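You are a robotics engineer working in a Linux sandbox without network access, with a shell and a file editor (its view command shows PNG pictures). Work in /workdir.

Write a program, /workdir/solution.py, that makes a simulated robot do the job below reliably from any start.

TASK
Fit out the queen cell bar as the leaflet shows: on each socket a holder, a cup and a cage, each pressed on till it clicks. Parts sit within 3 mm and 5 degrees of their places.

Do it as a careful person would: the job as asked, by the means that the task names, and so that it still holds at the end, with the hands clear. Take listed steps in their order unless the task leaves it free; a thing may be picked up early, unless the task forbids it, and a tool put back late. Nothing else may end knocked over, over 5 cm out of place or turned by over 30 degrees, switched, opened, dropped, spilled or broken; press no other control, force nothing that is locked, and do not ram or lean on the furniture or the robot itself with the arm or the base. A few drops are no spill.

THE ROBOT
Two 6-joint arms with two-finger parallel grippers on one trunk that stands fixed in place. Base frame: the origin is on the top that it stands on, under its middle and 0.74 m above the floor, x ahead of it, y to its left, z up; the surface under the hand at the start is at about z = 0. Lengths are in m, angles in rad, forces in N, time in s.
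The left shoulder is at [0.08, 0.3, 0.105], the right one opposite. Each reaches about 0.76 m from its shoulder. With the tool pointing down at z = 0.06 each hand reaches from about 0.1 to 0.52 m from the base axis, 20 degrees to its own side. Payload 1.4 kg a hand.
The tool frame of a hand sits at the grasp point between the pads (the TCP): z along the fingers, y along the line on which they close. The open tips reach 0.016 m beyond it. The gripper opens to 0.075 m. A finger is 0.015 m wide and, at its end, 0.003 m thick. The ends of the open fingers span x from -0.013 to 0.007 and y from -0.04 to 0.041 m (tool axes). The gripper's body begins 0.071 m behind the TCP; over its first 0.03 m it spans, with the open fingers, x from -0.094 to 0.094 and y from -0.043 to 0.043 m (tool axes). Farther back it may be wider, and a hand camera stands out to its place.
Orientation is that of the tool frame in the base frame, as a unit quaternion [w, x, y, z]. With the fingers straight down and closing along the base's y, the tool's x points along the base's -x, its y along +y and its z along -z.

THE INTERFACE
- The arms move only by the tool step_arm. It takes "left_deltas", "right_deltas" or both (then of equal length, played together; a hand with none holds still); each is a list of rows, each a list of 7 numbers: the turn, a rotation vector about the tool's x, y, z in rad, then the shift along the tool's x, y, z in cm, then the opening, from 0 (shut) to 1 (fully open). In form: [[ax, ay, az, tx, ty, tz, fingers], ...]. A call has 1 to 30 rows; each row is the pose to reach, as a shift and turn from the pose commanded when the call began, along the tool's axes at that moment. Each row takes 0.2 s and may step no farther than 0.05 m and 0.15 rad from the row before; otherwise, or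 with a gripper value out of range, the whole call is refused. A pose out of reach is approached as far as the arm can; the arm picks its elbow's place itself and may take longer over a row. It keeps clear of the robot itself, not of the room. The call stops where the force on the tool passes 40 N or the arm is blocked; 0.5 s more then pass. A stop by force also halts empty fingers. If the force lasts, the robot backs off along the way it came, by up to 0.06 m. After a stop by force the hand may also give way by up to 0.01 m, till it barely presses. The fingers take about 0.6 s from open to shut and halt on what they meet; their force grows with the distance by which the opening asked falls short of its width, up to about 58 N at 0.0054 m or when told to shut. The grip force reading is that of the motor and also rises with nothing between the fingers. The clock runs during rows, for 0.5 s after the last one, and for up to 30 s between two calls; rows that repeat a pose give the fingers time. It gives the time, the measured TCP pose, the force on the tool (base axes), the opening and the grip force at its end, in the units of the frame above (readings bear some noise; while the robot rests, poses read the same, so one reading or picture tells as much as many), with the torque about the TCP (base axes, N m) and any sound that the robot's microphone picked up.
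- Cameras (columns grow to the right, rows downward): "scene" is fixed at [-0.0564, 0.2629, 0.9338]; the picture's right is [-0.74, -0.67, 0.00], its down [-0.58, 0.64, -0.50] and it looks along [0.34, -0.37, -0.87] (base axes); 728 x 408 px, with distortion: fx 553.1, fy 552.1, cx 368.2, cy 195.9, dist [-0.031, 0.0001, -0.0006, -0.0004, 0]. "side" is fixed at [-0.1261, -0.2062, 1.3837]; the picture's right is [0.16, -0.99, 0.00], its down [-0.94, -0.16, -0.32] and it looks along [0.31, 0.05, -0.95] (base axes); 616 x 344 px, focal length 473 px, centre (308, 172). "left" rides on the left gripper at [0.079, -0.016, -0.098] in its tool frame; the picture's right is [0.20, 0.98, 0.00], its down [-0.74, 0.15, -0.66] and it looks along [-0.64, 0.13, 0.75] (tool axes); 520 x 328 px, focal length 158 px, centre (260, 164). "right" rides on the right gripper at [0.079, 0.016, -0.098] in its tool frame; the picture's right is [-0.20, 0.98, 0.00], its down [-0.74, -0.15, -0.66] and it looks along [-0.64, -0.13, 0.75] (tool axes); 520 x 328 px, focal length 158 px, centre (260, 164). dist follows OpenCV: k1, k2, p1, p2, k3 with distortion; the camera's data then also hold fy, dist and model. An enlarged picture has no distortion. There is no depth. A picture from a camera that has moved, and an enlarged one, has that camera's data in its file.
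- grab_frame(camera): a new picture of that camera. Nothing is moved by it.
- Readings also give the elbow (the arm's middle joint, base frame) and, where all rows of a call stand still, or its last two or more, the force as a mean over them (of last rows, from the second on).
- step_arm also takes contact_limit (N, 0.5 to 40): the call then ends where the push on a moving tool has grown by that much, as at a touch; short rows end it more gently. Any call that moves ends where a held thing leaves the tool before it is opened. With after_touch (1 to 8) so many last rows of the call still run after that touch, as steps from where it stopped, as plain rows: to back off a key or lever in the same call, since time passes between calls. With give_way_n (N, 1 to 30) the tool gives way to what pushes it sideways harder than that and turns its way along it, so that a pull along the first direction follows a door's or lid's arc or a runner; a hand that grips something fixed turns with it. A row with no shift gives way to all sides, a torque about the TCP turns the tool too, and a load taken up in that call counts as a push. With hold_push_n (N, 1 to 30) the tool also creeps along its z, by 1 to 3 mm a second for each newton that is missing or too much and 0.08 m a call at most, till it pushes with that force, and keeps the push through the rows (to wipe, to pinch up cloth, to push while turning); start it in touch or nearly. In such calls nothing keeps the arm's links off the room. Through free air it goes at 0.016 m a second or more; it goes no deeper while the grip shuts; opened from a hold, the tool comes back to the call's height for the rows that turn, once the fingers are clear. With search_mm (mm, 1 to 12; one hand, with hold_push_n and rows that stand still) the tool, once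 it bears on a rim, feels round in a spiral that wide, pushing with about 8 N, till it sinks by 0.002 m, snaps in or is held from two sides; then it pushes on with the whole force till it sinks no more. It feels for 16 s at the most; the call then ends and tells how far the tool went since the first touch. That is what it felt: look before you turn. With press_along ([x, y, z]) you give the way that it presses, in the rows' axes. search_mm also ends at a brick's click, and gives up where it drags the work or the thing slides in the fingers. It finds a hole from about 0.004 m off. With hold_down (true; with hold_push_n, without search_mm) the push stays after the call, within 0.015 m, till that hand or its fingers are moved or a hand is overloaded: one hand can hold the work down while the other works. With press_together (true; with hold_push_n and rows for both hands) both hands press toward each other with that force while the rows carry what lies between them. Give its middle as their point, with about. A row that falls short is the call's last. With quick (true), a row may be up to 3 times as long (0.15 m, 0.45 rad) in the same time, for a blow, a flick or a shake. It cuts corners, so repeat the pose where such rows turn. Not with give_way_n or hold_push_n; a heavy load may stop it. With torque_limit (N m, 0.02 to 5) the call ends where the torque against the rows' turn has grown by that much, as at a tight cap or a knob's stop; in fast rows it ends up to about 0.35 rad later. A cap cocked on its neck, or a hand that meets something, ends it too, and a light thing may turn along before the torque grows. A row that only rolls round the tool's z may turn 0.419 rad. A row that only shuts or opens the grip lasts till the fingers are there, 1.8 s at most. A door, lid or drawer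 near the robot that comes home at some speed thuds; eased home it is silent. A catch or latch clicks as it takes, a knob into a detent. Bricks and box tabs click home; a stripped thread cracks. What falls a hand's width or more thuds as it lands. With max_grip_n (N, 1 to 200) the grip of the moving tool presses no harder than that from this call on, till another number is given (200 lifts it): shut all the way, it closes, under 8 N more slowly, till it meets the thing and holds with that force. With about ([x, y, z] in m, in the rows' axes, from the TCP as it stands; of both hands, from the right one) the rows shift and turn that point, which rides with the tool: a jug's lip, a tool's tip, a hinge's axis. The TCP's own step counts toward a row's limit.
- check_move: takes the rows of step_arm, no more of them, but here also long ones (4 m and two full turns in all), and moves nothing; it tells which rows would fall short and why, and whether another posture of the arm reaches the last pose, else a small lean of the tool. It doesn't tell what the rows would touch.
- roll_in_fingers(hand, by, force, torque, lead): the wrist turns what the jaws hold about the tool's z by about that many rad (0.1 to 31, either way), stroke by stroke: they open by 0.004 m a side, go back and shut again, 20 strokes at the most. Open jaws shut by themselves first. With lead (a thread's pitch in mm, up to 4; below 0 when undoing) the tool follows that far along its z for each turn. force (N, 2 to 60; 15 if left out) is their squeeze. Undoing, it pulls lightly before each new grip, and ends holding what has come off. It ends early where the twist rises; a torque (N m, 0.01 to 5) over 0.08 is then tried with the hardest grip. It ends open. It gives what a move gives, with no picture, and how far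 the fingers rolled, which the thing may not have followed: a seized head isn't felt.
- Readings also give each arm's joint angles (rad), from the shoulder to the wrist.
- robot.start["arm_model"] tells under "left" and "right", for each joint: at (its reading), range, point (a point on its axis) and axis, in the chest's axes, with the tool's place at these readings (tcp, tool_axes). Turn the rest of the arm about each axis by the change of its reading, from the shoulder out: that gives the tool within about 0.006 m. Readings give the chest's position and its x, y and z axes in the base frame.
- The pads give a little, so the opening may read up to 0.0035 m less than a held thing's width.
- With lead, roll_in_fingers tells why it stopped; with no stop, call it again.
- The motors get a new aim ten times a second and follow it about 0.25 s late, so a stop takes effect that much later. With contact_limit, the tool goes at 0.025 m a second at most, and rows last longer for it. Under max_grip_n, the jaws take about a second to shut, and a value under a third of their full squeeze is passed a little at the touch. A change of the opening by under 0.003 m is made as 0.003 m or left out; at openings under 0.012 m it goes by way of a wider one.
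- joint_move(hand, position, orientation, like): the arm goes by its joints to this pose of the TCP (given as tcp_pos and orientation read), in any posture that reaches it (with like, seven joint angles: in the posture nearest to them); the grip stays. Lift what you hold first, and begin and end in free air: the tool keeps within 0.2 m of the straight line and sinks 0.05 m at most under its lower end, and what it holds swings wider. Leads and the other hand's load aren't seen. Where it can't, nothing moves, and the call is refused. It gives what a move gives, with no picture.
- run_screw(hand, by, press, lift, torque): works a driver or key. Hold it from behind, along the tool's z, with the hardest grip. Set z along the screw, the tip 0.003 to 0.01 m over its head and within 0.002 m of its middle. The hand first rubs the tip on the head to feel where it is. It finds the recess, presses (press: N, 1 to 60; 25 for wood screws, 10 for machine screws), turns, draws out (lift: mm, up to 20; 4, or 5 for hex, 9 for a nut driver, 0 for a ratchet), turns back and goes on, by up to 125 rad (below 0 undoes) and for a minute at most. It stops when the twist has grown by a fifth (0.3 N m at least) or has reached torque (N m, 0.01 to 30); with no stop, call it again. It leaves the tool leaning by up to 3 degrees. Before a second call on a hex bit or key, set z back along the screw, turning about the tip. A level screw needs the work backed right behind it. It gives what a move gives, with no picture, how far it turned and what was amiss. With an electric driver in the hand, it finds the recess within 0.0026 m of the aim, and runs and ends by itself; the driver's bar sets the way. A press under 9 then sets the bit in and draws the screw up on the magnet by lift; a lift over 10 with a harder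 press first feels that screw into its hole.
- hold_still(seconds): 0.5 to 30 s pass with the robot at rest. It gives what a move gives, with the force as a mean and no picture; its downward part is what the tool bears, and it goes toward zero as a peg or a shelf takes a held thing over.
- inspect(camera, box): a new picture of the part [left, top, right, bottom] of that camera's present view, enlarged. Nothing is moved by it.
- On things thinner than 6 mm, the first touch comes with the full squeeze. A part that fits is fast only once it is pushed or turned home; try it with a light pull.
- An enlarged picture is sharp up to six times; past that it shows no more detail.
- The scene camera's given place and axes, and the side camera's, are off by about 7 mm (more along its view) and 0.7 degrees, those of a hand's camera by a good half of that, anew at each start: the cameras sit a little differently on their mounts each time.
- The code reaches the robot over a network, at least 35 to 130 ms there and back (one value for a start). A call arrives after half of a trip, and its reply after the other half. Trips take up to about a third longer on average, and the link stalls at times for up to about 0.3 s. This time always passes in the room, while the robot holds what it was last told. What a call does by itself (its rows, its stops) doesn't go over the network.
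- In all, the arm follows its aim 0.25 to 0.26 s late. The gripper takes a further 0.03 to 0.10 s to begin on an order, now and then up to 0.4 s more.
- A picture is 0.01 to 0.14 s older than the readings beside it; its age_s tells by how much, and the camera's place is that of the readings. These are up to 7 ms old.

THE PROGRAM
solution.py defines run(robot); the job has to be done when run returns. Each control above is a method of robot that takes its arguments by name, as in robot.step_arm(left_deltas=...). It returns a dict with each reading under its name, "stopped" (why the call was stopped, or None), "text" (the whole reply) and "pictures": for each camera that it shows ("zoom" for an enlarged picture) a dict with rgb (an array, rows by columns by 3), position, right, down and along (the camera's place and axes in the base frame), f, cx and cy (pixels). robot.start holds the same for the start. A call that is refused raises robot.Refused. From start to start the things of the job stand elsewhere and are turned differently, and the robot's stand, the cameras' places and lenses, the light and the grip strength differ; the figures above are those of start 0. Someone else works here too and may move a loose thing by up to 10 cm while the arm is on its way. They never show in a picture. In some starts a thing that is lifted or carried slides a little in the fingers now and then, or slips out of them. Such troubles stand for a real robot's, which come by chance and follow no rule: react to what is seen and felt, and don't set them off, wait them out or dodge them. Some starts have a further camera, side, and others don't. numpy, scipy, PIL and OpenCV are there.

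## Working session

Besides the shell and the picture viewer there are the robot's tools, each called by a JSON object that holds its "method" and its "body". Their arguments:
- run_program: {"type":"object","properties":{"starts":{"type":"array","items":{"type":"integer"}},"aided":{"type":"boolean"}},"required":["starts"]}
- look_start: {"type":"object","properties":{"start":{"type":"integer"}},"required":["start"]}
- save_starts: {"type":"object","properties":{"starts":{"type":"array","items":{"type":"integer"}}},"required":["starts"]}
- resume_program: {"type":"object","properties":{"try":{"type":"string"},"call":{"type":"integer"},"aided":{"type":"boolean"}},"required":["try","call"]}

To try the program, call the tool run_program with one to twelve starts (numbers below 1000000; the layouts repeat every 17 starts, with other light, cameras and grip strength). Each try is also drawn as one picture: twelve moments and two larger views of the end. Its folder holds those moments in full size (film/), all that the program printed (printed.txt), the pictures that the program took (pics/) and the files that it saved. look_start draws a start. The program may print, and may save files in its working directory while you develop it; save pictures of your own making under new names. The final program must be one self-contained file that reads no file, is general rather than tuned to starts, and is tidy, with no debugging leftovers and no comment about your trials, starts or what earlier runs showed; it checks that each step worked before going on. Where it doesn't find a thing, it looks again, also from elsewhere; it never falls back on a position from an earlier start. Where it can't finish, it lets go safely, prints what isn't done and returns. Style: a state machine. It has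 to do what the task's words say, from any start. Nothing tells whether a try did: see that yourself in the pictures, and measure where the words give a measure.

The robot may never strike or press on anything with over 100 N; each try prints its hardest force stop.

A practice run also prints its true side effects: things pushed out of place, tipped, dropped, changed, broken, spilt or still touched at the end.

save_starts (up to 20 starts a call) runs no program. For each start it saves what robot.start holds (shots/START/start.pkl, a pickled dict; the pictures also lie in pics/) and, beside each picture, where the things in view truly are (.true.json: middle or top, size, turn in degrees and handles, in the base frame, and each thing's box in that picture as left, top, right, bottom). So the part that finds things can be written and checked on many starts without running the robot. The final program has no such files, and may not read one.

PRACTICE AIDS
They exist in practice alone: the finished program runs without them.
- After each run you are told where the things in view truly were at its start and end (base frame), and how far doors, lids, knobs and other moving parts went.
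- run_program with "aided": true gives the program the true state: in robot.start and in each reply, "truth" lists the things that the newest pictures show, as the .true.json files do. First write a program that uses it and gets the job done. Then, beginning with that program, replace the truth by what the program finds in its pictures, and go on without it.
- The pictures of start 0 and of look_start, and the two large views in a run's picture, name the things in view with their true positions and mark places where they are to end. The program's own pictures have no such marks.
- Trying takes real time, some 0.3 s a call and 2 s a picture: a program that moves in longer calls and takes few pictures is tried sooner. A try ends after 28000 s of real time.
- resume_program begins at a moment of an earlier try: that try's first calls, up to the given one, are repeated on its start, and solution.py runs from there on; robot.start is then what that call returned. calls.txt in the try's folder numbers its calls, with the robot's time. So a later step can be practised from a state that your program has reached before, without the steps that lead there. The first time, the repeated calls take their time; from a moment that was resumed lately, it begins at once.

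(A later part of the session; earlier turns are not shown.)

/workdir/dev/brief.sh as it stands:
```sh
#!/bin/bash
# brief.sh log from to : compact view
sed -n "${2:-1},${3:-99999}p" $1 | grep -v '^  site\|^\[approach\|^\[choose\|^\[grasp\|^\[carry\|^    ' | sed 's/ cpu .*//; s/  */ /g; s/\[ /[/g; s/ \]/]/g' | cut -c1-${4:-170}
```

```bash
cd /workdir && bash dev/brief.sh runs/026_start12/log.txt 505 730 190
```

```text
 held #195 like 0.72 second 0.42 slide -0.0 gap 10.8 TRUE-est [2.41 1.28 -0.16] tilt 1
 >align cup miss [0.46 0.51 8.12] centre [0.53 0.49 8.12] tilt 0.9 cam [-0.79 -0.61] TRUE [0. 1. 8.] tilt 1
 held #197 like 0.68 second 0.40 slide 0.2 gap 10.8 TRUE-est [1.36 0.79 -0.49] tilt 1
 >align cup miss [-0.63 0.66 8.72] centre [-0.55 0.65 8.72] tilt 0.9 cam [-0.8 -0.6] TRUE [-1. 1. 8.] tilt 1
 held #199 like 0.72 second 0.42 slide -0.0 gap 10.8 TRUE-est [1.09 0.76 0.21] tilt 1
 >align cup miss [0.11 0.49 8.39] centre [0.18 0.46 8.39] tilt 0.8 cam [-0.79 -0.61] TRUE [0. 1. 8.] tilt 1
[press] call 1908 t 1694
 touch [0. -1.94 -4.82 -6.29 -5.76] [2.5, -6.4, 7.3]
 push 10 [-0.02 -1.27 0.81] [0.0, -0.2, 11.2] 0
 push 15 [0.28 -1.02 -0.13] [0.4, -1.4, 15.7] 0
 * joint_move heard: snap None 
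 push 20 [-1.28 0.97 -2.96] [-0.4, -0.1, 20.9] 1
[release] call 1924 t 1710
 seated #202 sup 0.75 n 112 [178.52 -124.88 43.65] tool [-0.58 1.27 56.98] gamma 0.6 side -0.5 gap 23.7 TRUE-est [2.29 0.34 1.35] tilt 0
 >seated share 1.00 cup miss [0.67 0.22 -0.48] cam [-0.79 -0.61] TRUE [0. 0. 0.] tilt 0
 PLAN cup [221.62 -13.61 3.88] [0.44 0.9 0.03] l p[226. -4. 15.] b64 t44 l0 g18 c10.7 sNone
 seen #203 [221.32 -10.69 6.95] moved [-0.31 2.93 3.07] turned 1 ev 1.00 was 0.15 face [23.76 1.98] TRUE-est [-0.51 -1.86 -0.95] tilt 90
 follow #204 sup 0.98 n 86 [222.21 -11.23 6.15] tool [15.32 3.71 31.74] gamma 44.7 side 0.1 gap 17.7 TRUE-est [-1.4 -1.31 -0.15] tilt 90
 touch [0. 0.36 0.39 -0.18] [2.4, 3.4, 12.0]
 grip False 0.0177 want [0.41 0. 15.75] seen [10.06 1.47 22.3]
 PLAN cup [221.62 -13.61 3.88] [0.44 0.9 0.03] l p[230. -2. 17.] b64 t43 l-10 g18 c12.8 sNone
 seen #205 [221.99 -10.65 7.19] moved [0.37 2.96 3.31] turned 1 ev 0.90 was 1.15 face [23.98 1.82] TRUE-est [-1.18 -1.89 -1.19] tilt 90
 follow #206 sup 0.99 n 86 [222.51 -10.55 6.72] tool [15.18 5.95 34.7] gamma 44.5 side 0.0 gap 17.7 TRUE-est [-1.7 -2. -0.72] tilt 90
 touch [0. -0.03 -1.11 -0.89] [3.2, 2.8, 9.7]
 grip False 0.0177 want [-0.51 0. 19.11] seen [5.37 5.57 22.59]
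 PLAN cup [221.62 -13.61 3.88] [0.44 0.9 0.03] l p[225. -1. 16.] b84 t44 l0 g18 c13.0 sNone
 seen #207 [219. -11.26 7.19] moved [-2.63 2.35 3.31] turned 3 ev 1.00 was 1.40 face [22.59 1.99] TRUE-est [1.81 -1.28 -1.19] tilt 90
 follow #208 sup 0.80 n 86 [219.64 -11.02 6.57] tool [15.47 -0.81 34.62] gamma 43.8 side 18.4 gap 17.7 TRUE-est [1.17 -1.53 -0.57] tilt 90
 touch [0. -0.09 0.03 0.04] [0.3, 5.4, 14.6]
 grip False 0.0177 want [-1.41 -2.23 17.62] seen [5.98 -1.86 25.77]
 PLAN cup [221.62 -13.61 3.88] [0.44 0.9 0.03] l p[230. -3. 16.] b44 t44 l0 g24 c13.1 sNone
 seen #209 [222.94 -10.33 7.13] moved [1.31 3.28 3.25] turned 1 ev 1.00 was 1.50 face [23.74 2.03] TRUE-est [-2.13 -2.21 -1.13] tilt 90
 follow #210 sup 0.88 n 86 [223.91 -10.21 6.72] tool [14.68 6.06 31.31] gamma 44.5 side -20.0 gap 23.7 TRUE-est [-3.1 -2.33 -0.72] tilt 90
 touch [0. 0.38 0.41 0.34] [5.0, 0.2, 8.9]
 grip False 0.0237 want [-1.41 2.23 17.62] seen [8.5 6.58 22.93]
 PLAN cup [221.62 -13.61 3.88] [0.44 0.9 0.03] l p[226. -4. 15.] b64 t44 l0 g18 c13.9 sNone
 seen #211 [220.28 -11.86 7.06] moved [-1.35 1.75 3.18] turned 2 ev 0.98 was 1.50 face [23.5 1.92] TRUE-est [0.53 -0.68 -1.06] tilt 90
 follow #212 sup 0.97 n 86 [221.94 -11.57 6.08] tool [16.92 4.22 31.39] gamma 44.4 side -0.5 gap 17.7 TRUE-est [-1.13 -0.97 -0.08] tilt 90
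 touch [0. 0.37 0.14 -0.03] [1.6, 2.3, 10.8]
 grip False 0.0177 want [0.41 0. 15.75] seen [9.71 4.25 22.58]
 PLAN cup [221.62 -13.61 3.88] [0.44 0.9 0.03] l p[232. -4. 17.] b44 t47 l-9 g18 c14.0 sNone
 seen #213 [222.25 -9.25 7.24] moved [0.63 4.36 3.36] turned 1 ev 1.00 was 1.48 face [24. 2.08] TRUE-est [-1.44 -3.29 -1.24] tilt 90
 follow #214 sup 0.84 n 86 [223.3 -8.9 6.58] tool [17.57 9.24 33.84] gamma 44.3 side -19.6 gap 17.7 TRUE-est [-2.49 -3.65 -0.58] tilt 90
 touch [0. -2.81 -4.36 -7.39 -7.33 -8.38] [1.5, 0.0, 6.2]
 follow #215 sup 0.65 n 60 [221.09 -15.86 5.39] tool [-5.32 6.35 22.1] gamma 44.3 side -23.1 gap 17.7 TRUE-est [-0.28 3.32 0.61] tilt 90
 follow #216 sup 0.62 n 74 [220.72 -15.86 5.23] tool [-3. 3.63 20.63] gamma 44.4 side -19.7 gap 17.7 TRUE-est [0.09 3.32 0.77] tilt 90
 grip False 0.0000 want [-0.4 2.23 18.91] seen [-2.86 0.94 20.75]
 PLAN cup [221.62 -13.61 3.88] [0.44 0.9 0.03] l p[224. -3. 17.] b64 t43 l10 g18 c14.4 sNone
 seen #217 [218.16 -16.88 6.59] moved [-3.46 -3.27 2.71] turned 23 ev 0.86 was 1.50 face [22.34 1.78] TRUE-est [-0.35 -0.66 -0.59] tilt 90
 PLAN cup [218.16 -16.88 5.97] [0.05 1. -0.01] r p[225. -17. 17.] b177 t-38 l0 g26 c13.1 sNone
 seen #218 [215.5 -15.85 7.18] moved [-2.67 1.03 1.21] turned 1 ev 0.00 was 1.32 face [0.99 6.3] TRUE-est [2.31 -1.69 -1.18] tilt 90
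 follow #219 sup 0.99 n 92 [215.33 -15.93 7.02] tool [-16.34 -0.1 31.74] gamma -101.7 side 57.3 gap 27.0 TRUE-est [2.48 -1.61 -1.02] tilt 90
 touch [0. 0.72 0.79 0.19] [3.6, 2.2, 5.8]
 grip False 0.0270 want [-1.18 0. 12.89] seen [-11.01 -0.53 22.62]
 PLAN cup [218.16 -16.88 5.97] [0.05 1. -0.01] r p[223. -17. 18.] b177 t-28 l0 g26 c13.9 sNone
 seen #220 [214.86 -15.11 8.54] moved [-3.31 1.76 2.57] turned 1 ev 0.00 was 0.50 face [0.81 3.71] TRUE-est [2.95 -2.43 -2.54] tilt 90
 follow #221 sup 0.95 n 92 [214.38 -15.11 7.23] tool [-10.98 -1.11 33.22] gamma -152.5 side 57.3 gap 27.0 TRUE-est [3.43 -2.43 -1.23] tilt 90
 touch [0. 0. -0.63 -0.63] [2.9, 0.6, 7.9]
 grip False 0.0270 want [-1.16 -0. 12.65] seen [-5.34 0.24 21.76]
 PLAN cup [218.16 -16.88 5.97] [0.05 1. -0.01] r p[225. -17. 17.] b177 t-38 l0 g26 c15.9 sNone
 seen #222 [215.31 -15.71 8.26] moved [-2.85 1.17 2.29] turned 1 ev 0.00 was 0.50 face [0.76 3.28] TRUE-est [2.5 -1.84 -2.26] tilt 90
 follow #223 sup 0.98 n 93 [214.34 -14.79 8.37] tool [-15.27 2.08 32.01] gamma 148.8 side 57.3 gap 27.0 TRUE-est [3.47 -2.76 -2.37] tilt 90
 touch [0. 0.14 0. 0.07] [4.6, 1.5, 7.7]
 grip False 0.0270 want [-1.18 0. 12.89] seen [-8.35 1.86 22.34]
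 PLAN cup [218.16 -16.88 5.97] [0.05 1. -0.01] r p[223. -17. 18.] b177 t-28 l0 g26 c17.4 sNone
 seen #224 [214.84 -15.11 8.18] moved [-3.32 1.76 2.22] turned 1 ev 0.00 was 0.50 face [0.96 3.45] TRUE-est [2.97 -2.43 -2.18] tilt 90
 follow #225 sup 0.88 n 92 [214.43 -15.09 7.6] tool [-11.79 0.17 33.28] gamma -161.6 side 57.3 gap 27.0 TRUE-est [3.38 -2.45 -1.6] tilt 90
 touch [0. 0.14 0.29 -0.14] [4.5, 1.5, 9.5]
 grip False 0.0270 want [-1.16 -0. 12.65] seen [-8.49 1.11 25.37]
 PLAN cup [218.16 -16.88 5.97] [0.05 1. -0.01] r p[225. -17. 17.] b177 t-38 l0 g26 c19.4 sNone
 seen #226 [215.59 -15.68 7.78] moved [-2.57 1.2 1.81] turned 1 ev 0.00 was 0.50 face [0.96 3.33] TRUE-est [2.22 -1.86 -1.78] tilt 90
 follow #227 sup 0.93 n 92 [215.44 -15.64 7.96] tool [-15.46 0.24 30.08] gamma -176.8 side 57.3 gap 27.0 TRUE-est [2.37 -1.9 -1.96] tilt 90
 * joint_move stopped (right hand): the force on the tool passed its limit at 40 N (the readings are from after the stop); the commanded pose is now the measured one [2.3, -0.3, 1.4]
[recover] call 2322 t 2087
 PLAN cup [218.16 -16.88 5.97] [0.05 1. -0.01] r p[221. -17. 18.] b177 t-15 l0 g26 c19.6 sNone
 seen #228 [217.48 -16.27 4.82] moved [-0.68 0.61 -1.15] turned 2 ev 0.00 was 0.50 face [1.46 7.18] TRUE-est [0.33 -1.27 1.18] tilt 90
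 follow #229 sup 0.72 n 92 [216.07 -15.72 5.75] tool [-5.61 0.63 32.48] gamma 136.2 side 57.3 gap 27.0 TRUE-est [1.74 -1.82 0.25] tilt 90
 touch [0. 0.82 0.75 0.28] [4.1, 2.1, 9.7]
 grip False 0.0270 want [-0.43 0. 12.34] seen [-4.66 -0.49 24.17]
 PLAN cup [218.16 -16.88 5.97] [0.05 1. -0.01] l p[221. -17. 18.] b177 t-15 l0 g26 c20.2 sNone
 seen #230 [218.54 -17.08 2.96] moved [0.38 -0.2 -3.01] turned 2 ev 0.00 was 0.50 face [1.46 5.11] TRUE-est [-0.73 -0.47 3.04] tilt 90
 follow #231 sup 0.67 n 91 [217.99 -18.27 1.97] tool [-5.66 -1.58 33.98] gamma -117.1 side 57.3 gap 26.1 TRUE-est [-0.18 0.72 4.03] tilt 90
 touch [0. 0.26 0.14 -0.28] [4.3, -2.7, 7.5]
 grip False 0.0258 want [-0.43 0. 12.34] seen [-4.28 -1.32 24.85]
 PLAN cup [218.16 -16.88 5.97] [0.05 1. -0.01] l p[217. -17. 19.] b177 t15 l0 g26 c20.8 sNone
 UNSEEN #232 [218.16 -16.88 5.97] moved [0. 0. 0.] turned 0 ev 0.50 was 0.50 face [1.46 5.11] TRUE-est [-0.35 -0.66 0.03] tilt 90
[search] call 2406 t 2173
bar [180.9 -179.94 24.57] offset [4.19 0.54 0.] true [185. -180. 24.] Counter({'cage': 5, 'cup': 2})
 PLAN cup [217.9 -17.59 3.92] [0.01 1. 0.02] r p[223. -18. 16.] b179 t-28 l0 g26 c21.4 sNone
 seen #233 [216.5 -16.99 5.8] moved [-1.41 0.6 1.88] turned 1 ev 0.00 was 0.42 face [1.31 5.73] TRUE-est [1.31 -0.55 0.2] tilt 90
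 follow #234 sup 0.84 n 92 [215.5 -15.94 5.77] tool [-10.98 0.92 32.38] gamma 32.3 side 57.3 gap 26.1 TRUE-est [2.31 -1.6 0.23] tilt 90
 touch [0. 0.37 0.29 -0.04] [5.0, 2.9, 7.9]
 grip False 0.0261 want [-1.16 -0. 12.65] seen [-10.34 1.34 26.13]
 PLAN cup [217.9 -17.59 3.92] [0.01 1. 0.02] r p[218. -18. 15.] b179 t-0 l0 g26 c22.4 sNone
 seen #235 [215.68 -15.11 8.78] moved [-2.22 2.49 4.86] turned 2 ev 0.00 was 0.42 face [0.06 5.17] TRUE-est [2.13 -2.44 -2.78] tilt 90
 follow #236 sup 0.57 n 90 [215.1 -14.29 7.2] tool [1.02 2.81 34.47] gamma -17.6 side 57.3 gap 26.1 TRUE-est [2.71 -3.25 -1.2] tilt 90
 touch [0. 0.09 -0.39 -0.43] [3.4, 3.4, 11.6]
 grip False 0.0258 want [0.5 -0. 11.3] seen [0.5 2.06 25.09]
 PLAN cup [217.9 -17.59 3.92] [0.01 1. 0.02] r p[221. -18. 16.] b179 t-15 l0 g26 c22.9 sNone
 seen #237 [215.55 -15.78 5.71] moved [-2.35 1.81 1.79] turned 0 ev 0.00 was 0.42 face [1.25 5.9] TRUE-est [2.26 -1.76 0.29] tilt 90
 follow #238 sup 0.73 n 92 [215.7 -15. 4.89] tool [-6.23 0.89 34.51] gamma 45.8 side 57.3 gap 26.1 TRUE-est [2.11 -2.54 1.11] tilt 90
 touch [0. 0.11 -0.04 -0.1] [5.7, 3.7, 11.3]
 grip False 0.0261 want [-0.43 0. 12.34] seen [-3.48 1.07 25.14]
 PLAN cup [217.9 -17.59 3.92] [0.01 1. 0.02] l p[221. -18. 16.] b179 t-15 l0 g26 c23.0 sNone
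 seen #239 [218.04 -16.91 3.39] moved [0.14 0.69 -0.53] turned 1 ev 0.00 was 0.42 face [1.33 4.58] TRUE-est [-0.23 -0.64 2.61] tilt 90
 follow #240 sup 0.64 n 88 [218.35 -18.08 3.99] tool [-6.84 -1.35 33.78] gamma 34.8 side 57.3 gap 26.1 TRUE-est [-0.54 0.54 2.01] tilt 90
 touch [0. 0.49 0.06 -0.24] [3.6, -2.7, 8.3]
 grip False 0.0261 want [-0.43 0. 12.34] seen [-5.74 -0.26 23.18]
 PLAN cup [217.9 -17.59 3.92] [0.01 1. 0.02] l p[218. -18. 15.] b179 t-0 l0 g26 c22.9 sNone
 seen #241 [217.94 -19.47 3.27] moved [0.03 -1.88 -0.65] turned 2 ev 0.00 was 0.42 face [1.49 3.04] TRUE-est [-0.13 1.93 2.73] tilt 90
 follow #242 sup 0.53 n 89 [217.69 -19.54 2.85] tool [1.24 1.09 34.17] gamma -15.0 side 57.3 gap 26.1 TRUE-est [0.12 2. 3.15] tilt 90
 touch [0. -2.56 -3.88 -3.57] [2.2, -1.5, 6.8]
 follow #243 sup 0.52 n 91 [217.19 -20.56 5.47] tool [1.68 -1.99 10.2] gamma 31.9 side 57.2 gap 26.1 TRUE-est [0.62 3.02 0.53] tilt 90
 follow #244 sup 0.46 n 90 [217.81 -20.22 5.44] tool [0.45 -0.45 10.97] gamma 16.3 side 57.2 gap 26.1 TRUE-est [0. 2.68 0.56] tilt 90
 grip True 0.0141 want [0.5 -0. 11.3] seen [0.58 -0.12 10.84]
 PLAN cup [0.45 -0. 10.97] [0. 1. -0.] l p[278. -60. 17.] b210 t-0 l0 g24 c7.7 sNone
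[set_down] call 2697 t 2424
 touch [0. -3.88 -6.42 -8.18 -10.14 -10.14] [1.6, -1.2, 6.8]
 PLAN cup [276.87 -61.52 5.9] [-0.5 0.87 -0.] l p[272. -52. 17.] b120 t44 l0 g24 c1.0 sNone
 seen #246 [275.77 -59.74 5.14] moved [-1.1 1.77 -0.76] turned 2 ev 1.00 was 0.42 face [23.49 2.41] TRUE-est [4.04 2.2 0.86] tilt 90
 follow #247 sup 1.00 n 86 [276.06 -60.18 5.48] tool [13.77 0.55 31.92] gamma 45.7 side -0.5 gap 24.0 TRUE-est [3.75 2.63 0.52] tilt 90
 touch [0. -0.57 -3.73 -6.48 -6.2 -6.62] [-2.4, 3.1, 9.9]
 follow #248 sup 0.86 n 86 [277.82 -60.47 3.99] tool [-1.14 1.32 16.19] gamma 45.4 side -0.3 gap 24.0 TRUE-est [1.99 2.93 2.01] tilt 90
 follow #249 sup 0.90 n 86 [276.63 -59.7 3.76] tool [-0.44 1.24 15.67] gamma 45.3 side -0.4 gap 24.0 TRUE-est [3.18 2.16 2.24] tilt 90
 grip False 0.0000 want [0.35 0. 15.69] seen [0.85 1.14 14.55]
 PLAN cup [276.87 -61.52 5.9] [-0.5 0.87 -0.] l p[276. -60. 18.] b120 t15 l0 g24 c0.3 sNone
 seen #250 [279.71 -70.08 5.28] moved [2.84 -8.57 -0.62] turned 36 ev 0.70 was 1.42 face [10.02 1.78] TRUE-est [2.1 1.54 0.72] tilt 90
 PLAN cup [279.71 -70.08 5.93] [0.1 1. 0.] l p[281. -59. 17.] b84 t44 l0 g24 c3.6 sNone
 seen #251 [279.75 -69.42 5.02] moved [0.05 0.66 -0.91] turned 1 ev 1.00 was 1.11 face [22.44 2.32] TRUE-est [2.06 0.88 0.98] tilt 90
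 follow #252 sup 1.00 n 86 [280.25 -70.1 5.36] tool [14.65 2.76 31.36] gamma 45.9 side 0.0 gap 24.0 TRUE-est [1.56 1.56 0.64] tilt 90
 touch [0. -1.72 -4.07 -7.96 -7.77 -7.92] [0.7, 2.0, 8.3]
 follow #253 sup 0.92 n 86 [279.22 -71.39 4.12] tool [-0.51 1.49 15.9] gamma 45.5 side -0.1 gap 24.0 TRUE-est [2.59 2.85 1.88] tilt 90
 follow #254 sup 0.87 n 86 [279.69 -70.36 3.92] tool [0.04 1.66 15.65] gamma 45.4 side -0.0 gap 24.0 TRUE-est [2.12 1.81 2.08] tilt 90
 grip True 0.0105 want [0.36 -0. 15.7] seen [0.33 1.67 15.64]
 PLAN cup [0.04 0. 15.65] [0.71 -0. -0.7] l p[257. -137. 20.] b225 t-38 l0 g24 c3.6 sNone
 * joint_move stopped (left hand): the held thing left the tool; the commanded pose is now the measured one [4.8, -4.9, -0.2]
[recover] call 2816 t 2542
 LOST 0.0000
[search] call 2823 t 2549
bar [180.9 -179.94 24.57] offset [4.19 0.54 0.] true [185. -180. 24.] Counter({'cage': 5, 'cup': 2})
```

```bash
cd /workdir && cat dev/pics.py; sed -n 440,466p runs/026_start0/log.txt | cut -c1-300
```

```text
from common import *
def load_pic(run,n):
    d=pickle.load(open(f'{run}/dbg/{n:04d}.pkl','rb'));px=cv2.imread(f'{run}/dbg/{n:04d}.png')[:,:,::-1].copy()
    if run not in CH:
        f=sorted(glob.glob(run+'/ck/*.pkl'))[0];st=pickle.load(open(f,'rb'))[1];CH[run]={}
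        for a in st['arms']:
            c=object.__new__(Chain);c.__dict__.update(a['chain']);CH[run][a['side']]=c
    v=d['view'];view=View(dict(rgb=px,f=v['f'],cx=v['centre'][0]+.5,cy=v['centre'][1]+.5),v['white'],CH[run][v['side']],v['q'],v['lag'],v['gap'])
    d['shape']=Bar(d['shape']) if isinstance(d['shape'],int) else KN.get(d['shape'],STUD)
    d['blockers']=[Part(KN.get(b[0],STUD),*b[1:4]) for b in d['blockers']]
    return view,d
CH={}
def R_(r):
    a,b=r.split('_');return '/workdir/runs/%03d_start%s'%(int(a),b)
if __name__=='__main__':
    ims=[];run=None;raw='-r' in sys.argv;cols=3
    for a in sys.argv[1:]:
        if a=='-r': continue
        if a[0]=='c': cols=int(a[1:]);continue
        if '_' in a: run=R_(a);continue
        v,d=load_pic(run,int(a))
        im=bgr(v) if raw else draw(v,[(d['shape'],d['centre'],d['axes'],d['blockers'])])
        cv2.putText(im,'%s %s'%(a,d['tag']),(5,15),0,.5,(0,255,255),1);ims.append(im)
    mont(ims,'/workdir/v/a.png',cols,1)
  seen #156 [198.33 133.09  10.21] moved [-2.89 -2.35  4.22] turned 1 ev 1.00 was 0.86 face [24.06  2.78] TRUE-est [ 1.66  5.45 -4.21] tilt 90
[grasp] call 1414 t 1297 cpu 88 mem 259 filled [2 1 1 2 2]
  follow #157 sup 1.00 n 85 [198.88 132.51  10.26] tool [15.05 -1.23 32.34] gamma 45.1 side 0.1 gap 23.8 TRUE-est [ 1.11  6.03 -4.26] tilt 90
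  touch [ 0.   -2.94 -6.03 -6.16 -6.47] [-3.7, 0.9, 9.9]
  follow #158 sup 1.00 n 85 [198.3  131.86   9.47] tool [ 0.03 -0.45 15.41] gamma 44.7 side -0.7 gap 23.7 TRUE-est [ 1.69  6.68 -3.47] tilt 90
  follow #159 sup 1.00 n 86 [198.   131.47   9.73] tool [ 0.16 -0.52 15.28] gamma 44.6 side -0.5 gap 23.8 TRUE-est [ 1.99  7.07 -3.73] tilt 90
  grip True 0.0109 want [ 0.39 -0.   15.73] seen [ 0.43 -0.58 15.37]
[carry] call 1446 t 1328 cpu 88 mem 259 filled [2 1 1 2 2]
  PLAN cup [ 0.16 -0.   15.28] [ 0.7  -0.   -0.71] l p[ 311. -108.   20.] b240 t-38 l0 g24 c3.7 sNone
[set_down] call 1452 t 1336 cpu 89 mem 259 filled [2 1 1 2 2]
  touch [ 0.   -1.19 -3.22 -5.83 -5.38 -6.47] [-1.5, 1.6, 5.1]
[choose] call 1483 t 1367 cpu 89 mem 259 filled [2 1 1 2 2]
  PLAN cup [ 305.65 -118.81    7.2 ] [0. 0. 1.] l p[ 305. -119.   24.] b15 t-0 l0 g24 c0.7 sNone
[approach] call 1483 t 1367 cpu 89 mem 259 filled [2 1 1 2 2]
  seen #161 [ 311.13 -113.77    9.25] moved [5.48 5.04 2.05] turned 1 ev 1.00 was 1.50 face [24.55  3.88] TRUE-est [-4.14  2.31 -2.25] tilt 0
[grasp] call 1493 t 1378 cpu 89 mem 259 filled [2 1 1 2 2]
  follow #162 sup 0.84 n 112 [ 309.34 -115.67    9.69] tool [-1.71  2.19 29.2 ] gamma -0.3 side -1.0 gap 23.9 TRUE-est [-2.35  4.2  -2.69] tilt 0
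  follow #163 sup 0.85 n 112 [ 307.84 -111.6     7.36] tool [-0.44 -4.51 20.83] gamma -0.7 side -0.3 gap 23.9 TRUE-est [-1.85  4.14 -0.36] tilt 0
  * joint_move  stopped (left hand): the force on the tool passed its limit at 40 N (the readings are from after the stop); the commanded pose is now the measured one [-0.3, 1.4, -0.4]
[recover] call 1512 t 1396 cpu 89 mem 259 filled [2 1 1 2 2]
[choose] call 1519 t 1403 cpu 89 mem 259 filled [2 1 1 2 2]
  PLAN cup [ 305.65 -118.81    7.2 ] [0. 0. 1.] r p[ 305. -119.   24.] b330 t-0 l0 g24 c0.7 sNone
[approach] call 1519 t 1403 cpu 89 mem 259 filled [2 1 1 2 2]
  UNSEEN #164 [ 305.65 -118.81    7.2 ] moved [0. 0. 0.] turned 0 ev 1.50 was 1.50 face [24.55  3.88] TRUE-est [ 79.34 -43.65  -0.2 ] tilt 0
[choose] call 1529 t 1414 cpu 90 mem 259 filled [2 1 1 2 2]
[search] call 1529 t 1414 cpu 90 mem 259 filled [2 1 1 2 2]
bar [ 224.26 -178.7    24.04] offset [12.01 -2.54  0.  ] true [ 235. -180.   24.] Counter({'cage': 5, 'cup': 2})
```

```bash
cd /workdir/dev && sed -n 366,378p ../runs/026_start12/log.txt | cut -c1-200; python3 pics.py 26_12 146 147 204 215 219 227 248 249 254 c3; python3 -c "
import cv2;print(cv2.imread('/workdir/v/a.png').shape)"
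```

```text
  PLAN cup [251.53 -34.12   5.9 ] [ 0.71 -0.71 -0.  ] r p[259. -42.  17.] b315 t44 l0 g24 c1.6 sNone
[approach] call 1277 t 1129 cpu 73 mem 263 filled [2 1 1 1 1]
  seen #144 [256.88 -32.26   5.6 ] moved [ 5.35  1.86 -0.3 ] turned 1 ev 1.00 was 1.06 face [22.8   2.27] TRUE-est [-2.07 -0.28  0.4 ] tilt 90
[grasp] call 1286 t 1139 cpu 73 mem 263 filled [2 1 1 1 1]
  follow #145 sup 1.00 n 85 [256.92 -31.73   5.3 ] tool [15.64  0.27 32.17] gamma 46.2 side 0.1 gap 24.0 TRUE-est [-2.11 -0.81  0.7 ] tilt 90
  touch [ 0.   -1.15 -3.82 -5.9  -6.98 -6.99] [1.2, -1.3, 7.2]
  follow #146 sup 0.84 n 85 [258.33 -32.73   4.87] tool [ 0.84  2.77 14.99] gamma 46.2 side 0.3 gap 24.0 TRUE-est [-3.52  0.19  1.13] tilt 90
  follow #147 sup 0.98 n 86 [258.06 -32.95   5.02] tool [ 0.6   1.63 15.38] gamma 46.1 side -0.2 gap 24.0 TRUE-est [-3.25  0.41  0.98] tilt 90
  grip False 0.0000 want [ 0.35 -0.   15.69] seen [ 1.1   0.69 15.52]
[choose] call 1323 t 1175 cpu 73 mem 263 filled [2 1 1 1 1]
  PLAN cup [251.53 -34.12   5.9 ] [ 0.71 -0.71 -0.  ] r p[256. -39.  17.] b135 t-38 l0 g24 c1.4 sNone
[approach] call 1323 t 1175 cpu 74 mem 263 filled [2 1 1 1 1]
  UNSEEN #148 [251.53 -34.12   5.9 ] moved [0. 0. 0.] turned 0 ev 1.50 was 1.50 face [22.8   2.27] TRUE-est [-30.72  21.58   0.1 ] tilt 90
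(984, 1560, 3)
```

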